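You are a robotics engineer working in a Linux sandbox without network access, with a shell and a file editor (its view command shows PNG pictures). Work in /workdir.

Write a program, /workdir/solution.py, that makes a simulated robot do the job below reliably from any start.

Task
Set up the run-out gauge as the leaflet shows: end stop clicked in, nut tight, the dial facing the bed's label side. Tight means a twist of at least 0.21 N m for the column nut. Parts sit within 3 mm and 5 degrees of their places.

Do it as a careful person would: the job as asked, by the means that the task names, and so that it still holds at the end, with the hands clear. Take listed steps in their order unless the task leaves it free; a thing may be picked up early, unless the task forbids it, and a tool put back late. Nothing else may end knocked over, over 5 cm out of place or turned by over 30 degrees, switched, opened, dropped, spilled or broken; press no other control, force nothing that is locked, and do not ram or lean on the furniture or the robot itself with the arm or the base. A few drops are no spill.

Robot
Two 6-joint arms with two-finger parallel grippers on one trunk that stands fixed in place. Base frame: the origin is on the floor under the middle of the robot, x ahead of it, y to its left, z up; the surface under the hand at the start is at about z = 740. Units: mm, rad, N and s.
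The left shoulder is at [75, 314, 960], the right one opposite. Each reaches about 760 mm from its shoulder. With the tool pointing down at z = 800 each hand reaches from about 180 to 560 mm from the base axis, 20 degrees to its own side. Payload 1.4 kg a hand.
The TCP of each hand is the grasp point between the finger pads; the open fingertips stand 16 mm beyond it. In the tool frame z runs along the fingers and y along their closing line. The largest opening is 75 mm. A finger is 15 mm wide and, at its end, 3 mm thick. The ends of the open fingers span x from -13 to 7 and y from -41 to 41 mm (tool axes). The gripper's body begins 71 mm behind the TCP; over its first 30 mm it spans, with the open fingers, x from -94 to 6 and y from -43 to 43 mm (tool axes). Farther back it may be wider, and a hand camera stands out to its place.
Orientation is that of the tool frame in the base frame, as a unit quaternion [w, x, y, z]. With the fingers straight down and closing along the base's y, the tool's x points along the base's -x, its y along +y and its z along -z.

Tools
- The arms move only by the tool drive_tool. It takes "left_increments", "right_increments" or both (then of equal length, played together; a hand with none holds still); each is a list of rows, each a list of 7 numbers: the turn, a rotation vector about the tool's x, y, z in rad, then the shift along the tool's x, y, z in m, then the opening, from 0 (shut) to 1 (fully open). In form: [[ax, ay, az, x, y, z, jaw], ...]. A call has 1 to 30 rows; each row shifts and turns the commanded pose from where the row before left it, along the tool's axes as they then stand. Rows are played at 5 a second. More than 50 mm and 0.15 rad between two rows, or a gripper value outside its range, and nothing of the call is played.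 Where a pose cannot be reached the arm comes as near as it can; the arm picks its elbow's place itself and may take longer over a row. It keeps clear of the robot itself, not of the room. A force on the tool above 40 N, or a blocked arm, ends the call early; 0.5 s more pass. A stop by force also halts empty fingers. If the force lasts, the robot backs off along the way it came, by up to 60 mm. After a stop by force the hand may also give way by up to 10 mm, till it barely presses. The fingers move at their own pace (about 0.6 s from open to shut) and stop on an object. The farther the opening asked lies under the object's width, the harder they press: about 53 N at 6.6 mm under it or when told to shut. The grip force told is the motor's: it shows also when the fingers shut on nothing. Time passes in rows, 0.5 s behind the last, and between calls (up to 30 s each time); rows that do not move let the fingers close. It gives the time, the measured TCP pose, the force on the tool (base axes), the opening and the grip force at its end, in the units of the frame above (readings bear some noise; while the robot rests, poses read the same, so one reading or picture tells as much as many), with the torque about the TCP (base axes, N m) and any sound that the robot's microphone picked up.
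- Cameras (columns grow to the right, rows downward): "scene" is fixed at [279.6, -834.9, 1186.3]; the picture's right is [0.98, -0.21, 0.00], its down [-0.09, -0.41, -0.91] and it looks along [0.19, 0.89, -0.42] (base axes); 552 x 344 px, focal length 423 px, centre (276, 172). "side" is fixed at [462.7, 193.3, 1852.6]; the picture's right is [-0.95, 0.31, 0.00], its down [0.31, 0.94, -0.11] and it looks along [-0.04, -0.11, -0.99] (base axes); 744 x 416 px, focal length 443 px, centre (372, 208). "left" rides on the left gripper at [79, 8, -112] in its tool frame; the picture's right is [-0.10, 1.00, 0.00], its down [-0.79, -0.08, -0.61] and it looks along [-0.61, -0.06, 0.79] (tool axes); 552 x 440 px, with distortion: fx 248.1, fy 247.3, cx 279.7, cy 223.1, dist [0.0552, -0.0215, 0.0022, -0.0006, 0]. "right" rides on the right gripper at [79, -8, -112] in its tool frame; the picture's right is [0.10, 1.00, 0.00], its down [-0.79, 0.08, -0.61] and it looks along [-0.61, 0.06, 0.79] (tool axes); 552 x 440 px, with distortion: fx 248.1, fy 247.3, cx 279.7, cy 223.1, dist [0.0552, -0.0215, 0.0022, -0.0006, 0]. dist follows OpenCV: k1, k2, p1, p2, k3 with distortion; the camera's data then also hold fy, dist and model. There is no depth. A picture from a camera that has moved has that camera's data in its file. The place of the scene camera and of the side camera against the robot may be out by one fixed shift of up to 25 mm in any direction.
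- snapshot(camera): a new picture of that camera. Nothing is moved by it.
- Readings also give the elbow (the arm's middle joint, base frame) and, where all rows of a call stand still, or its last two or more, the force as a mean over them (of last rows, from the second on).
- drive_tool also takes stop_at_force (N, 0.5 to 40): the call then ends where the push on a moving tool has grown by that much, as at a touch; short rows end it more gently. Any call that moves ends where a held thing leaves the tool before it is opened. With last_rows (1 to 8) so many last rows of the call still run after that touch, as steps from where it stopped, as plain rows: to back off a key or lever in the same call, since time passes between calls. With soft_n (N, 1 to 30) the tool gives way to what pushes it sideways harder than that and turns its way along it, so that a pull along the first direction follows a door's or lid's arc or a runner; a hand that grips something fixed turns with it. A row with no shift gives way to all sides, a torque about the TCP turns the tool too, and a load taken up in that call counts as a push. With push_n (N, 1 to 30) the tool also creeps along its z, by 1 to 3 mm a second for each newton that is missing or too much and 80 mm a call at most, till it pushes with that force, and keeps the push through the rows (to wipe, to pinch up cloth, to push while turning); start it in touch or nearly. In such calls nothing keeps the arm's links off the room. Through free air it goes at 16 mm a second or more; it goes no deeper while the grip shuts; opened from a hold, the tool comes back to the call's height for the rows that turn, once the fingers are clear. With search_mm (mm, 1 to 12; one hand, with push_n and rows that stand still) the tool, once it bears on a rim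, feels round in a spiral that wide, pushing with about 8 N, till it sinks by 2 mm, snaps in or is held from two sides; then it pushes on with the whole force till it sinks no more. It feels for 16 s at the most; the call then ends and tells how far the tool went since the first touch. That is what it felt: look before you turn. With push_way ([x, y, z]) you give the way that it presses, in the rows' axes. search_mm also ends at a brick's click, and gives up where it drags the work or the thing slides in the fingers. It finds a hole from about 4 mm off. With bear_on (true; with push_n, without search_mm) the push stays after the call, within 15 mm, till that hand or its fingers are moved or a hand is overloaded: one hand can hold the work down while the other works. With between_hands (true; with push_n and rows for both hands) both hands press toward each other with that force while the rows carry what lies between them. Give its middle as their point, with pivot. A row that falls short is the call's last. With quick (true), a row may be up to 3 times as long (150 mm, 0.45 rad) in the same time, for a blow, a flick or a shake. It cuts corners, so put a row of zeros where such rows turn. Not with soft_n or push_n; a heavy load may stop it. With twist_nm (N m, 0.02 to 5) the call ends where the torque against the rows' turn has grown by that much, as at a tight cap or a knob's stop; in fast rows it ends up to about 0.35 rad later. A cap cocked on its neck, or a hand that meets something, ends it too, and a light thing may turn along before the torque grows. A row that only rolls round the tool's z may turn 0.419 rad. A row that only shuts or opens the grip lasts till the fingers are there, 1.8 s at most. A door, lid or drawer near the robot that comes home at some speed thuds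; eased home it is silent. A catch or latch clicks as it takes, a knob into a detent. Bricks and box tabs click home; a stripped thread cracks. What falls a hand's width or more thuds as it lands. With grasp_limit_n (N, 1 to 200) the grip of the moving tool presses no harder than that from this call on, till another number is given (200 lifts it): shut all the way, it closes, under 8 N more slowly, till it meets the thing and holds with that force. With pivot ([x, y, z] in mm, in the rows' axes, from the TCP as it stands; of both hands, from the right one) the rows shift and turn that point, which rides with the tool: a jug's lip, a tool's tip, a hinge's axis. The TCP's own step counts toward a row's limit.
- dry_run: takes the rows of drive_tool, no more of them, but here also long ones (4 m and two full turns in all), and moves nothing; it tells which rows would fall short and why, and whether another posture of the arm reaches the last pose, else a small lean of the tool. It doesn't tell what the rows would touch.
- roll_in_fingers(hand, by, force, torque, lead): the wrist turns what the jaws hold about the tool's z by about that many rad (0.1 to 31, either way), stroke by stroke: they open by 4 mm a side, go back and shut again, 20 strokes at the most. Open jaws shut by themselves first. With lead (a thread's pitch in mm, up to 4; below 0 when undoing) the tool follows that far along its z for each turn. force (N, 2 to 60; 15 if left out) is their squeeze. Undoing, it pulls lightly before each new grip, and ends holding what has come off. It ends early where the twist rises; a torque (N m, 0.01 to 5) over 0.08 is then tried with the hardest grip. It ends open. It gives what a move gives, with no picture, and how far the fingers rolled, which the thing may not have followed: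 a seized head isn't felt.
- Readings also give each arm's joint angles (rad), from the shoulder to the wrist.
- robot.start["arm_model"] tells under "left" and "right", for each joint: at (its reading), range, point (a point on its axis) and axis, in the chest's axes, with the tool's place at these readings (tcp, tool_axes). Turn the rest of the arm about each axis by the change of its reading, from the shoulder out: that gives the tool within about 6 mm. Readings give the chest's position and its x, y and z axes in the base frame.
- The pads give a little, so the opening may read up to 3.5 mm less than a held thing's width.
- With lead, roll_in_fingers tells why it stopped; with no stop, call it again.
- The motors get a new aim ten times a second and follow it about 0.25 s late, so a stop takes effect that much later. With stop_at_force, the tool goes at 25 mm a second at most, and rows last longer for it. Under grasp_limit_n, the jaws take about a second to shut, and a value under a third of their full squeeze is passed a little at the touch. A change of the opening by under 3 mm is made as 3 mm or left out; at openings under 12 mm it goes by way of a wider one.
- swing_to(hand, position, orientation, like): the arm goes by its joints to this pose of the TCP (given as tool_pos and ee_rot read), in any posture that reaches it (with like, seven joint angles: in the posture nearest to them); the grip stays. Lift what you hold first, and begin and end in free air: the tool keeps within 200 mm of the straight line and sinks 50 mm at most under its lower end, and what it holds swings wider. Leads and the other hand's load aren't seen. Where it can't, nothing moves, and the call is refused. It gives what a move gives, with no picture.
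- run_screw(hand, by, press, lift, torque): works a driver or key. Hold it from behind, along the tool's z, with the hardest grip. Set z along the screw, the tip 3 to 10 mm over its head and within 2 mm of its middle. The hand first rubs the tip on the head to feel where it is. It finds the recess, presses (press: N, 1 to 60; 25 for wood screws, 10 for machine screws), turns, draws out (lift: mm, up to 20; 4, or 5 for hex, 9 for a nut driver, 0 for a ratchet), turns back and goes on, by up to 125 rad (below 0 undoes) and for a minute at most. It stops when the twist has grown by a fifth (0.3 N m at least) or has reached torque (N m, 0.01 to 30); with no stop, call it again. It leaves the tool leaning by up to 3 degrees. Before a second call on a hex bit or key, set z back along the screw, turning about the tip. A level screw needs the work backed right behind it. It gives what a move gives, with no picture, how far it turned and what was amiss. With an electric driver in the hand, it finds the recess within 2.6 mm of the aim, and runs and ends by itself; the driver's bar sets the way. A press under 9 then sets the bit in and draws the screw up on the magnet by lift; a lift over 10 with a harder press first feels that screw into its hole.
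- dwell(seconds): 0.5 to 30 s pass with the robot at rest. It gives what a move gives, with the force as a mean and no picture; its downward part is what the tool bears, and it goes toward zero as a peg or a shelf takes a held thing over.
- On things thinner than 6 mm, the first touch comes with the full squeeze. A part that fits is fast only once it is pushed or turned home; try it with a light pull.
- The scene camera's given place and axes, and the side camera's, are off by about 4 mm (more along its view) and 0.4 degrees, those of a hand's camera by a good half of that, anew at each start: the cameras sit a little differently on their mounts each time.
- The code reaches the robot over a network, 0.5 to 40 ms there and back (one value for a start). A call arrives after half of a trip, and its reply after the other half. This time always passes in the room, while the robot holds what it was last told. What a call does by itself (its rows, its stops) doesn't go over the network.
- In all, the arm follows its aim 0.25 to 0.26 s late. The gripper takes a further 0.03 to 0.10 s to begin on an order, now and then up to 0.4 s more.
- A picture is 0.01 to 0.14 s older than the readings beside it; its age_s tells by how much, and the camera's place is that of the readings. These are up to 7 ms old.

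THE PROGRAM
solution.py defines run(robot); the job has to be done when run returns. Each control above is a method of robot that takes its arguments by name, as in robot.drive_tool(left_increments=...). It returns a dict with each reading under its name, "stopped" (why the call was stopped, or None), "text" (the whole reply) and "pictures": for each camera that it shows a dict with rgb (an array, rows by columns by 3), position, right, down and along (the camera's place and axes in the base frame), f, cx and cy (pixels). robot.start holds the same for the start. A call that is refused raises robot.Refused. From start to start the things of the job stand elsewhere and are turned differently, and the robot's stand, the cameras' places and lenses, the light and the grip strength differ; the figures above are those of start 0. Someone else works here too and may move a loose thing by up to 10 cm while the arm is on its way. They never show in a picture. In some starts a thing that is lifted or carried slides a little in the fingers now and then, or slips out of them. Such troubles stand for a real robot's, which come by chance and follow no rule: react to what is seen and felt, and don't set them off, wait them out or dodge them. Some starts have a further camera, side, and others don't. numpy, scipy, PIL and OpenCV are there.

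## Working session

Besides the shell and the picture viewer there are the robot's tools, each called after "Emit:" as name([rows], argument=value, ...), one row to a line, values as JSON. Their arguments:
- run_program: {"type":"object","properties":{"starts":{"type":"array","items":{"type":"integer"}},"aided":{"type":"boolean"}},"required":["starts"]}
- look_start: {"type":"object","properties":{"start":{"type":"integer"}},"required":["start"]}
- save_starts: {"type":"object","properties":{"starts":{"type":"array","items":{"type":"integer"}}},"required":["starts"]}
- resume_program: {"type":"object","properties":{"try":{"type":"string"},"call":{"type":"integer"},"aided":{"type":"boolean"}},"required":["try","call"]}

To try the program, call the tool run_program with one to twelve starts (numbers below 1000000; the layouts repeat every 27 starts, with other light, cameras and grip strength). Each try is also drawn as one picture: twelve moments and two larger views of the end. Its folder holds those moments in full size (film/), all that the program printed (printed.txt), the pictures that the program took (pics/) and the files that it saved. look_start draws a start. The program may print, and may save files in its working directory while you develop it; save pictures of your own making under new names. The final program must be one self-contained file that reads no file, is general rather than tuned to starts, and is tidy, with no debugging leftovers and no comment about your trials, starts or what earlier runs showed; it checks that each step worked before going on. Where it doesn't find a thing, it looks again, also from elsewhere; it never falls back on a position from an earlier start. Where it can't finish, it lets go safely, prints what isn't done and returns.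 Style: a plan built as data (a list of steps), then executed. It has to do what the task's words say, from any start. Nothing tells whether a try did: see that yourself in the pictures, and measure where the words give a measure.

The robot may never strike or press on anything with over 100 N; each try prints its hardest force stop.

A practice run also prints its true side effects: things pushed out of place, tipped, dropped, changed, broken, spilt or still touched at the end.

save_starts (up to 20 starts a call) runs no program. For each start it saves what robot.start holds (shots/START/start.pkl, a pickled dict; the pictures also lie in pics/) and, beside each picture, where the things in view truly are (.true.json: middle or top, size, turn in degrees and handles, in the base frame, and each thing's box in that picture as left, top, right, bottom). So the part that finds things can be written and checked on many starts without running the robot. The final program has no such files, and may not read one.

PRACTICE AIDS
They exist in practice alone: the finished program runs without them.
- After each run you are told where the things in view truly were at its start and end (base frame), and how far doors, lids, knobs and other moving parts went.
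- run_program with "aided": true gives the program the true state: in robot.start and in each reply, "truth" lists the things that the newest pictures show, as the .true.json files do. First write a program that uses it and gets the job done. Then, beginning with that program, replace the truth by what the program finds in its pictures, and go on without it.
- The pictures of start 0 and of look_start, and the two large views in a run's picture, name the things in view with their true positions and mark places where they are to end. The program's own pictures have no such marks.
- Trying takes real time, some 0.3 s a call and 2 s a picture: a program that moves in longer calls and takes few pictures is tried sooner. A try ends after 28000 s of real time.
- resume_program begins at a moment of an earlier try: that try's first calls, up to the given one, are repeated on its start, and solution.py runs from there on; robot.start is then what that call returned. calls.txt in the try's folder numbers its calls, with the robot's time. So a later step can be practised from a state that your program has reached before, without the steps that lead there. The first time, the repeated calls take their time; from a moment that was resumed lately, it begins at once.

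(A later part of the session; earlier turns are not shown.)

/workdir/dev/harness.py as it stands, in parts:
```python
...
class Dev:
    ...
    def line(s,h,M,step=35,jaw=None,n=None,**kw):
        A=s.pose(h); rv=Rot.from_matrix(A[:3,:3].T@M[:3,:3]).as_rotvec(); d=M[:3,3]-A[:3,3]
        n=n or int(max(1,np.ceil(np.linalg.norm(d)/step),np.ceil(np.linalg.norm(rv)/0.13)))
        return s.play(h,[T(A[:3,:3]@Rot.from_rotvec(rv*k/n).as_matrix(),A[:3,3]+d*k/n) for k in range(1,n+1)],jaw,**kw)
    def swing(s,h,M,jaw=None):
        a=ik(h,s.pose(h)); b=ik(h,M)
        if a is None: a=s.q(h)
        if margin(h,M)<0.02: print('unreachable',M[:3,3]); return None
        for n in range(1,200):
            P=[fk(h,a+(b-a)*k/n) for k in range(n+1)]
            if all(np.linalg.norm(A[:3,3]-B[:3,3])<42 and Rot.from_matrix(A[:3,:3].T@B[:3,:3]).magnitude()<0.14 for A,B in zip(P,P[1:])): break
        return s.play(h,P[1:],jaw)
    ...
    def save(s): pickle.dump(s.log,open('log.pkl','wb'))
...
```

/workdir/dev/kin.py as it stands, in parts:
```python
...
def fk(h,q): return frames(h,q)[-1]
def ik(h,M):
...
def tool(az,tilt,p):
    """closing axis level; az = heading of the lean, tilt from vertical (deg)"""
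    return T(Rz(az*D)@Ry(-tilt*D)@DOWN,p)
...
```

View /workdir/v/t.png

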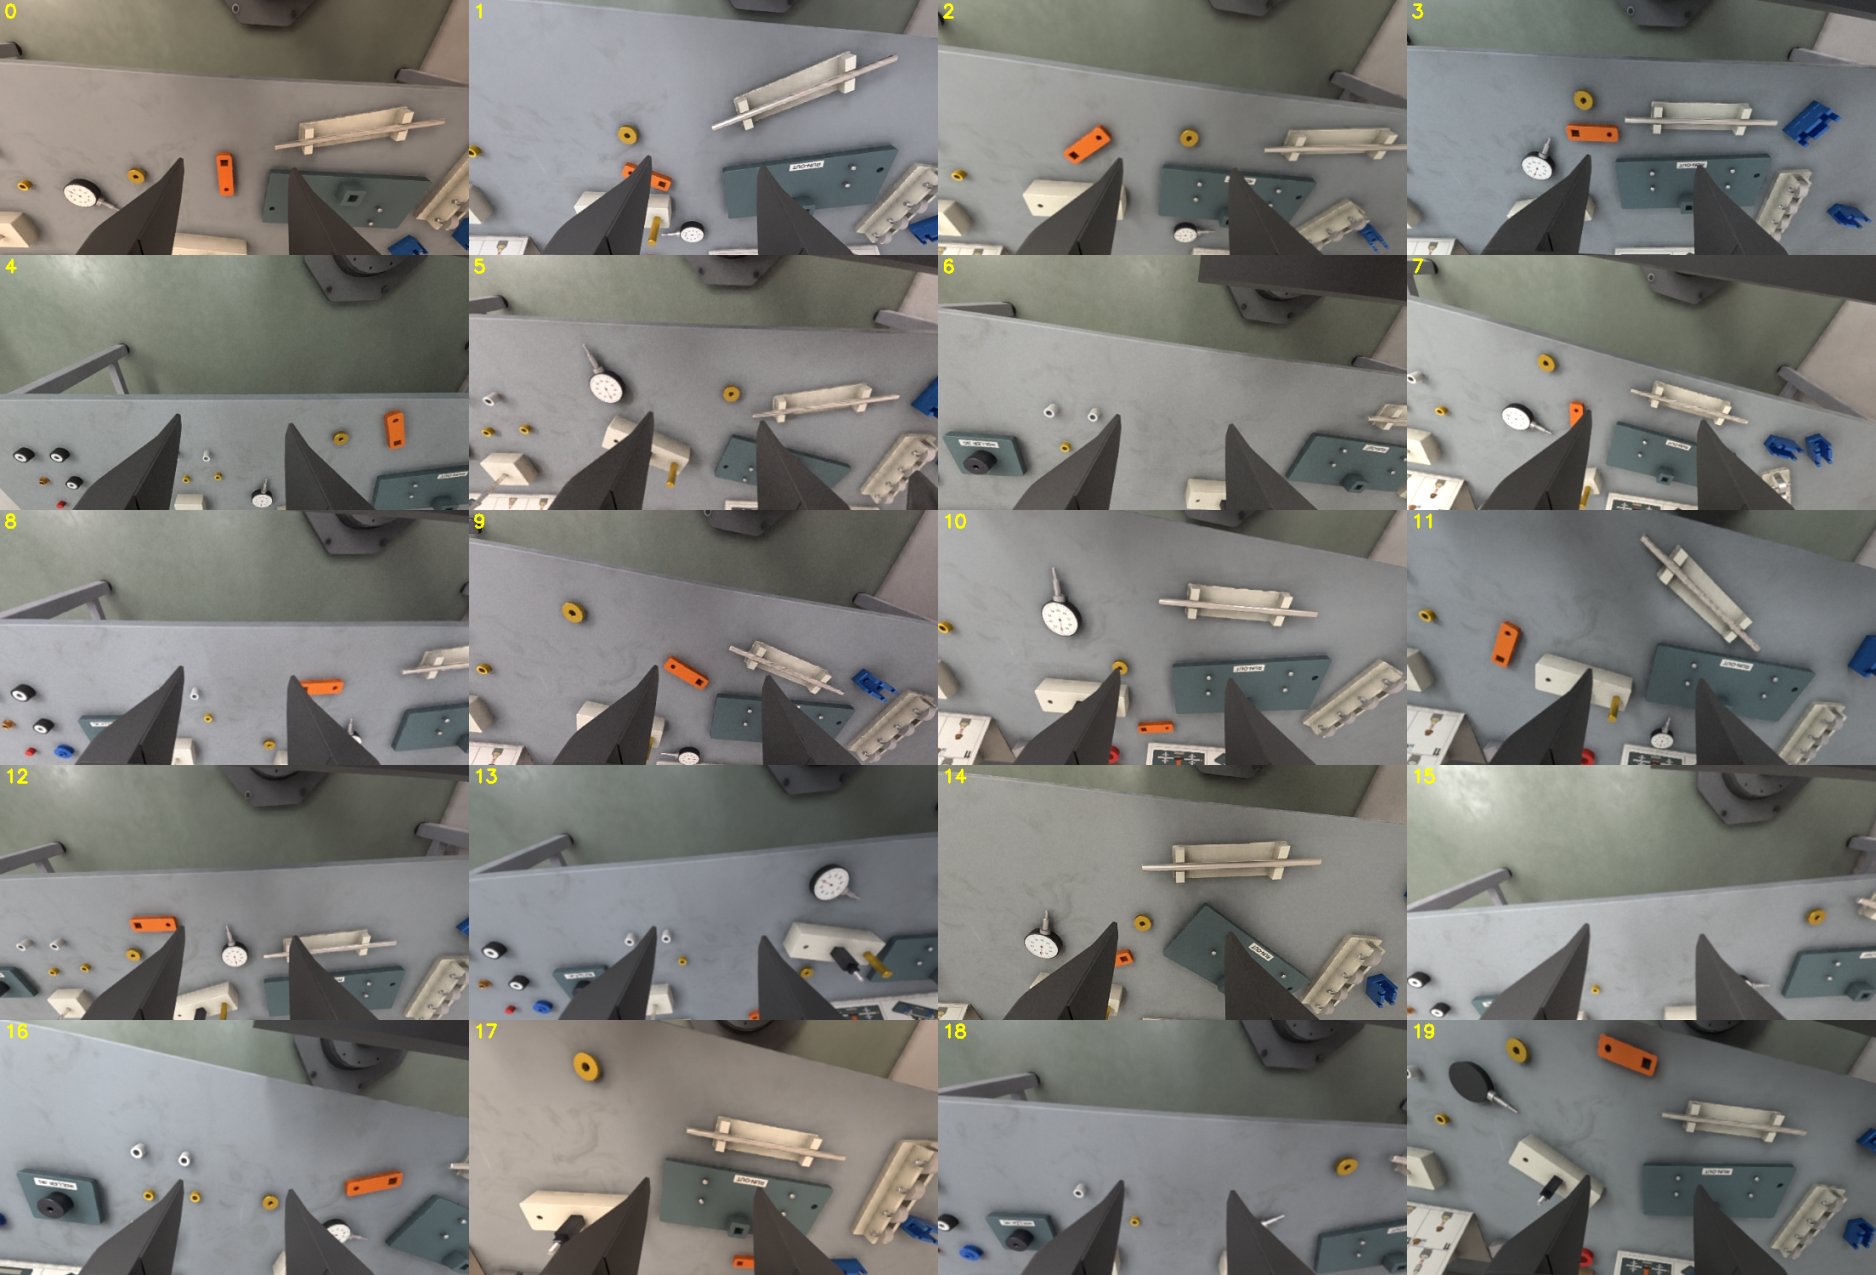

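```bash
cd /workdir; cat > dev/e4.py <<'E'
def run(robot):
    d=Dev(robot); out=[]
    for P in (((-10,35,[560,200,930]),(10,35,[560,-200,930])),((0,5,[380,300,900]),(40,20,[400,-300,900]))):
        for h,p in zip(('left','right'),P): d.swing(h,tool(*p))
        q={h:ik(h,tool(*p)) for h,p in zip(('left','right'),P)}
        seq=[.15]*10+[-.15]*20+[.15]*20+[-1.5,-1.5,3,-3,1.5,0,0,0]
        for st in seq:
            rows={}
            for h in q:
                n=q[h]+st*D*np.array([1,1,-1,1,1,1]); M=np.linalg.inv(fk(h,q[h]))@fk(h,n); q[h]=n
                rows[h+'_increments']=[[float(x) for x in (*Rot.from_matrix(M[:3,:3]).as_rotvec(),*(M[:3,3]/1000),1)]]
            d.r=robot.drive_tool(**rows)
            out.append([[q[h],d.q(h)] for h in q])
    np.save('fr.npy',np.array(out))
E
cat dev/kin.py dev/harness.py dev/e4.py > solution.py
```

```text
(no output)
```

Emit:
run_program(starts=[1,2,3])

```text
start 1: the program ran to its end; ended at 93 s after 120 calls; force stops 0; side effects: none; picture: runs/009_start1/film.png
truly, at the start (base frame, mm): gauge bed middle [492.0, 10.0, 763.0], turned -75.0 degrees; roller stand middle [367.0, 344.0, 760.0], turned 126.0 degrees; roller stand middle [575.0, 335.0, 760.0], turned -137.0 degrees; steel roller middle [450.0, 227.0, 775.0], turned -93.0 degrees; steel roller middle [496.0, 224.0, 775.0], turned -93.0 degrees; steel roller middle [542.0, 221.0, 775.0], turned -93.0 degrees; steel roller middle [588.0, 219.0, 775.0], turned -93.0 degrees; square column middle [576.0, -323.0, 808.0], turned -87.0 degrees; test bar middle [331.0, -70.0, 764.0], turned -62.0 degrees; dial arm middle [501.0, -282.0, 747.0], turned -20.0 degrees; small dial indicator middle [653.0, -210.0, 749.0], turned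 13.0 degrees; brass end stop middle [574.0, -261.0, 805.0], turned -87.0 degrees; column nut middle [418.0, -306.0, 747.0], turned 24.0 degrees; nylon bar rest middle [331.0, -70.0, 753.0], turned -62.0 degrees; nylon gauge holder middle [576.0, -323.0, 761.0], turned -87.0 degrees; nylon roller holder middle [519.0, 223.0, 760.0], turned -93.0 degrees
truly, at the end (base frame, mm): gauge bed middle [492.0, 10.0, 763.0], turned -75.0 degrees; roller stand middle [367.0, 344.0, 760.0], turned 126.0 degrees; roller stand middle [575.0, 335.0, 760.0], turned -137.0 degrees; steel roller middle [450.0, 227.0, 775.0], turned -93.0 degrees; steel roller middle [496.0, 224.0, 775.0], turned -93.0 degrees; steel roller middle [542.0, 221.0, 775.0], turned -93.0 degrees; steel roller middle [588.0, 219.0, 775.0], turned -93.0 degrees; square column middle [576.0, -323.0, 808.0], turned -87.0 degrees; test bar middle [331.0, -70.0, 764.0], turned -62.0 degrees; dial arm middle [501.0, -282.0, 747.0], turned -20.0 degrees; small dial indicator middle [653.0, -210.0, 749.0], turned 13.0 degrees; brass end stop middle [574.0, -261.0, 805.0], turned -87.0 degrees; column nut middle [418.0, -306.0, 747.0], turned 24.0 degrees; nylon roller holder middle [519.0, 223.0, 760.0], turned -93.0 degrees; nylon gauge holder middle [576.0, -323.0, 761.0], turned -87.0 degrees; nylon bar rest middle [331.0, -70.0, 753.0], turned -62.0 degrees

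start 2: the program ran to its end; ended at 92 s after 120 calls; force stops 0; side effects: none; picture: runs/009_start2/film.png
truly, at the start (base frame, mm): gauge bed middle [507.0, -101.0, 763.0], turned -91.0 degrees; roller stand middle [591.0, 257.0, 760.0], turned 142.0 degrees; roller stand middle [434.0, 323.0, 760.0], turned -45.0 degrees; steel roller middle [526.0, 157.0, 775.0], turned -117.0 degrees; steel roller middle [567.0, 136.0, 775.0], turned -117.0 degrees; steel roller middle [607.0, 115.0, 775.0], turned -117.0 degrees; steel roller middle [648.0, 93.0, 775.0], turned -117.0 degrees; square column middle [531.0, -400.0, 808.0], turned -90.0 degrees; test bar middle [371.0, 34.0, 764.0], turned -83.0 degrees; dial arm middle [416.0, -372.0, 747.0], turned -140.0 degrees; small dial indicator middle [626.0, -157.0, 749.0], turned -171.0 degrees; brass end stop middle [531.0, -338.0, 805.0], turned -90.0 degrees; column nut middle [383.0, -207.0, 747.0], turned 2.0 degrees; nylon gauge holder middle [531.0, -400.0, 761.0], turned -90.0 degrees; nylon bar rest middle [371.0, 34.0, 753.0], turned -83.0 degrees
truly, at the end (base frame, mm): gauge bed middle [507.0, -101.0, 763.0], turned -91.0 degrees; roller stand middle [591.0, 257.0, 760.0], turned 142.0 degrees; roller stand middle [434.0, 323.0, 760.0], turned -45.0 degrees; steel roller middle [526.0, 157.0, 775.0], turned -117.0 degrees; steel roller middle [567.0, 136.0, 775.0], turned -117.0 degrees; steel roller middle [607.0, 115.0, 775.0], turned -117.0 degrees; steel roller middle [648.0, 93.0, 775.0], turned -117.0 degrees; square column middle [531.0, -400.0, 808.0], turned -90.0 degrees; test bar middle [371.0, 34.0, 764.0], turned -83.0 degrees; dial arm middle [416.0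, -372.0, 747.0], turned -140.0 degrees; small dial indicator middle [626.0, -157.0, 749.0], turned -171.0 degrees; brass end stop middle [531.0, -338.0, 805.0], turned -90.0 degrees; column nut middle [383.0, -207.0, 747.0], turned 2.0 degrees; nylon gauge holder middle [531.0, -400.0, 761.0], turned -90.0 degrees; nylon bar rest middle [371.0, 34.0, 753.0], turned -83.0 degrees; nylon roller holder middle [587.0, 125.0, 760.0], turned -117.0 degrees

start 3: the program ran to its end; ended at 94 s after 120 calls; force stops 0; side effects: none; picture: runs/009_start3/film.png
truly, at the start (base frame, mm): gauge bed middle [443.0, 79.0, 763.0], turned -81.0 degrees; roller stand middle [481.0, 448.0, 760.0], turned -8.0 degrees; roller stand middle [293.0, 236.0, 760.0], turned -113.0 degrees; steel roller middle [412.0, 282.0, 775.0], turned -81.0 degrees; steel roller middle [458.0, 290.0, 775.0], turned -81.0 degrees; steel roller middle [503.0, 297.0, 775.0], turned -81.0 degrees; steel roller middle [548.0, 305.0, 775.0], turned -81.0 degrees; square column middle [546.0, -205.0, 808.0], turned -70.0 degrees; test bar middle [306.0, 61.0, 764.0], turned -85.0 degrees; dial arm middle [354.0, -113.0, 747.0], turned -175.0 degrees; small dial indicator middle [416.0, -209.0, 749.0], turned -116.0 degrees; brass end stop middle [525.0, -146.0, 805.0], turned -70.0 degrees; column nut middle [300.0, -125.0, 747.0], turned 82.0 degrees; nylon bar rest middle [306.0, 61.0, 753.0], turned -85.0 degrees; nylon roller holder middle [480.0, 293.0, 760.0], turned -81.0 degrees; nylon gauge holder middle [546.0, -205.0, 761.0], turned -70.0 degrees
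truly, at the end (base frame, mm): gauge bed middle [443.0, 79.0, 763.0], turned -81.0 degrees; roller stand middle [481.0, 448.0, 760.0], turned -8.0 degrees; roller stand middle [293.0, 236.0, 760.0], turned -113.0 degrees; steel roller middle [412.0, 282.0, 775.0], turned -81.0 degrees; steel roller middle [458.0, 290.0, 775.0], turned -81.0 degrees; steel roller middle [503.0, 297.0, 775.0], turned -81.0 degrees; steel roller middle [548.0, 305.0, 775.0], turned -81.0 degrees; square column middle [546.0, -205.0, 808.0], turned -70.0 degrees; test bar middle [306.0, 61.0, 764.0], turned -85.0 degrees; dial arm middle [354.0, -113.0, 747.0], turned -175.0 degrees; small dial indicator middle [416.0, -209.0, 749.0], turned -116.0 degrees; brass end stop middle [525.0, -146.0, 805.0], turned -70.0 degrees; column nut middle [300.0, -125.0, 747.0], turned 82.0 degrees; nylon roller holder middle [480.0, 293.0, 760.0], turned -81.0 degrees; nylon gauge holder middle [546.0, -205.0, 761.0], turned -70.0 degrees; short spacer middle [475.0, -483.0, 746.0], turned -85.0 degrees
```

```bash
cd /workdir; cat > dev/f1.py <<'E'
import numpy as np,cv2
im=np.full((6*170,1800,3),255,'u1'); D=np.pi/180
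for si,s in enumerate((1,2,3)):
    A=np.load(f'runs/009_start{s}/fr.npy'); e=(A[:,:,1]-A[:,:,0])/D
    for j in range(6):
        y0=85+170*j; cv2.line(im,(si*600,y0),(si*600+580,y0),(0,0,0),1)
        for k in (-.5,.5): cv2.line(im,(si*600,int(y0-k*90)),(si*600+580,int(y0-k*90)),(200,200,200),1)
        for x in (0,10,30,50,58,68,88,108): cv2.line(im,(si*600+x*5,0),(si*600+x*5,1100),(220,220,220),1)
        for h in range(2):
            cv2.polylines(im,[np.c_[si*600+np.arange(len(e))*5,y0-e[:,h,j]*90].astype('i4')],False,((0,0,255),(255,0,0))[h],1,cv2.LINE_AA)
    for p in (0,58):
        for h in range(2):
            a,b=e[p+22:p+30,h].mean(0),e[p+42:p+50,h].mean(0); print(s,p,h,'half',((a-b)/2).round(2),'mid',((a+b)/2).round(2),'sd',e[p+42:p+50,h].std(0).round(2))
cv2.imwrite('v/t.png',im)
E
python3 dev/f1.py
```

```text
1 0 0 half [ 0.25  0.63 -0.48  0.27  0.29  0.31] mid [ 0.08  0.11  0.1  -0.07  0.05 -0.06] sd [0.11 0.11 0.2  0.18 0.22 0.09]
1 0 1 half [ 0.2   0.4  -0.14  0.15  0.25  0.24] mid [ 0.04 -0.01  0.2  -0.03 -0.12 -0.04] sd [0.1  0.15 0.14 0.15 0.2  0.12]
1 58 0 half [ 0.26  0.45 -0.33  0.3   0.26  0.29] mid [0.2  0.2  0.02 0.42 0.19 0.3 ] sd [0.08 0.11 0.12 0.12 0.14 0.09]
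1 58 1 half [ 0.15  0.37 -0.32  0.27  0.19  0.21] mid [ 0.44  0.19 -0.55  1.    0.26  0.4 ] sd [0.07 0.13 0.1  0.13 0.1  0.09]
2 0 0 half [ 0.19  0.45 -0.31  0.29  0.38  0.24] mid [ 0.09  0.03  0.2  -0.14  0.07  0.01] sd [0.06 0.19 0.29 0.27 0.11 0.12]
2 0 1 half [ 0.18  0.5  -0.28  0.17  0.25  0.22] mid [ 0.04  0.2  -0.08  0.08 -0.03 -0.06] sd [0.1  0.15 0.2  0.19 0.14 0.09]
2 58 0 half [ 0.21  0.47 -0.39  0.32  0.35  0.31] mid [0.2  0.3  0.03 0.17 0.05 0.39] sd [0.11 0.14 0.19 0.22 0.12 0.12]
2 58 1 half [ 0.21  0.29 -0.14  0.12  0.25  0.27] mid [ 0.35  0.32 -0.46  0.75  0.21  0.46] sd [0.1  0.16 0.15 0.11 0.12 0.17]
3 0 0 half [ 0.2   0.55 -0.39  0.28  0.29  0.23] mid [ 0.05  0.08 -0.02  0.01  0.05 -0.08] sd [0.08 0.06 0.17 0.17 0.18 0.1 ]
3 0 1 half [ 0.18  0.43 -0.21  0.12  0.29  0.37] mid [-0.06  0.21 -0.05  0.01 -0.02  0.06] sd [0.11 0.1  0.15 0.19 0.14 0.1 ]
3 58 0 half [ 0.24  0.39 -0.3   0.23  0.28  0.41] mid [ 0.23  0.57 -0.53  0.42  0.04  0.23] sd [0.08 0.11 0.11 0.14 0.13 0.12]
3 58 1 half [ 0.21  0.3  -0.21  0.25  0.22  0.32] mid [ 0.27  0.21 -0.08  0.04  0.22  0.63] sd [0.08 0.14 0.19 0.15 0.11 0.1 ]
```

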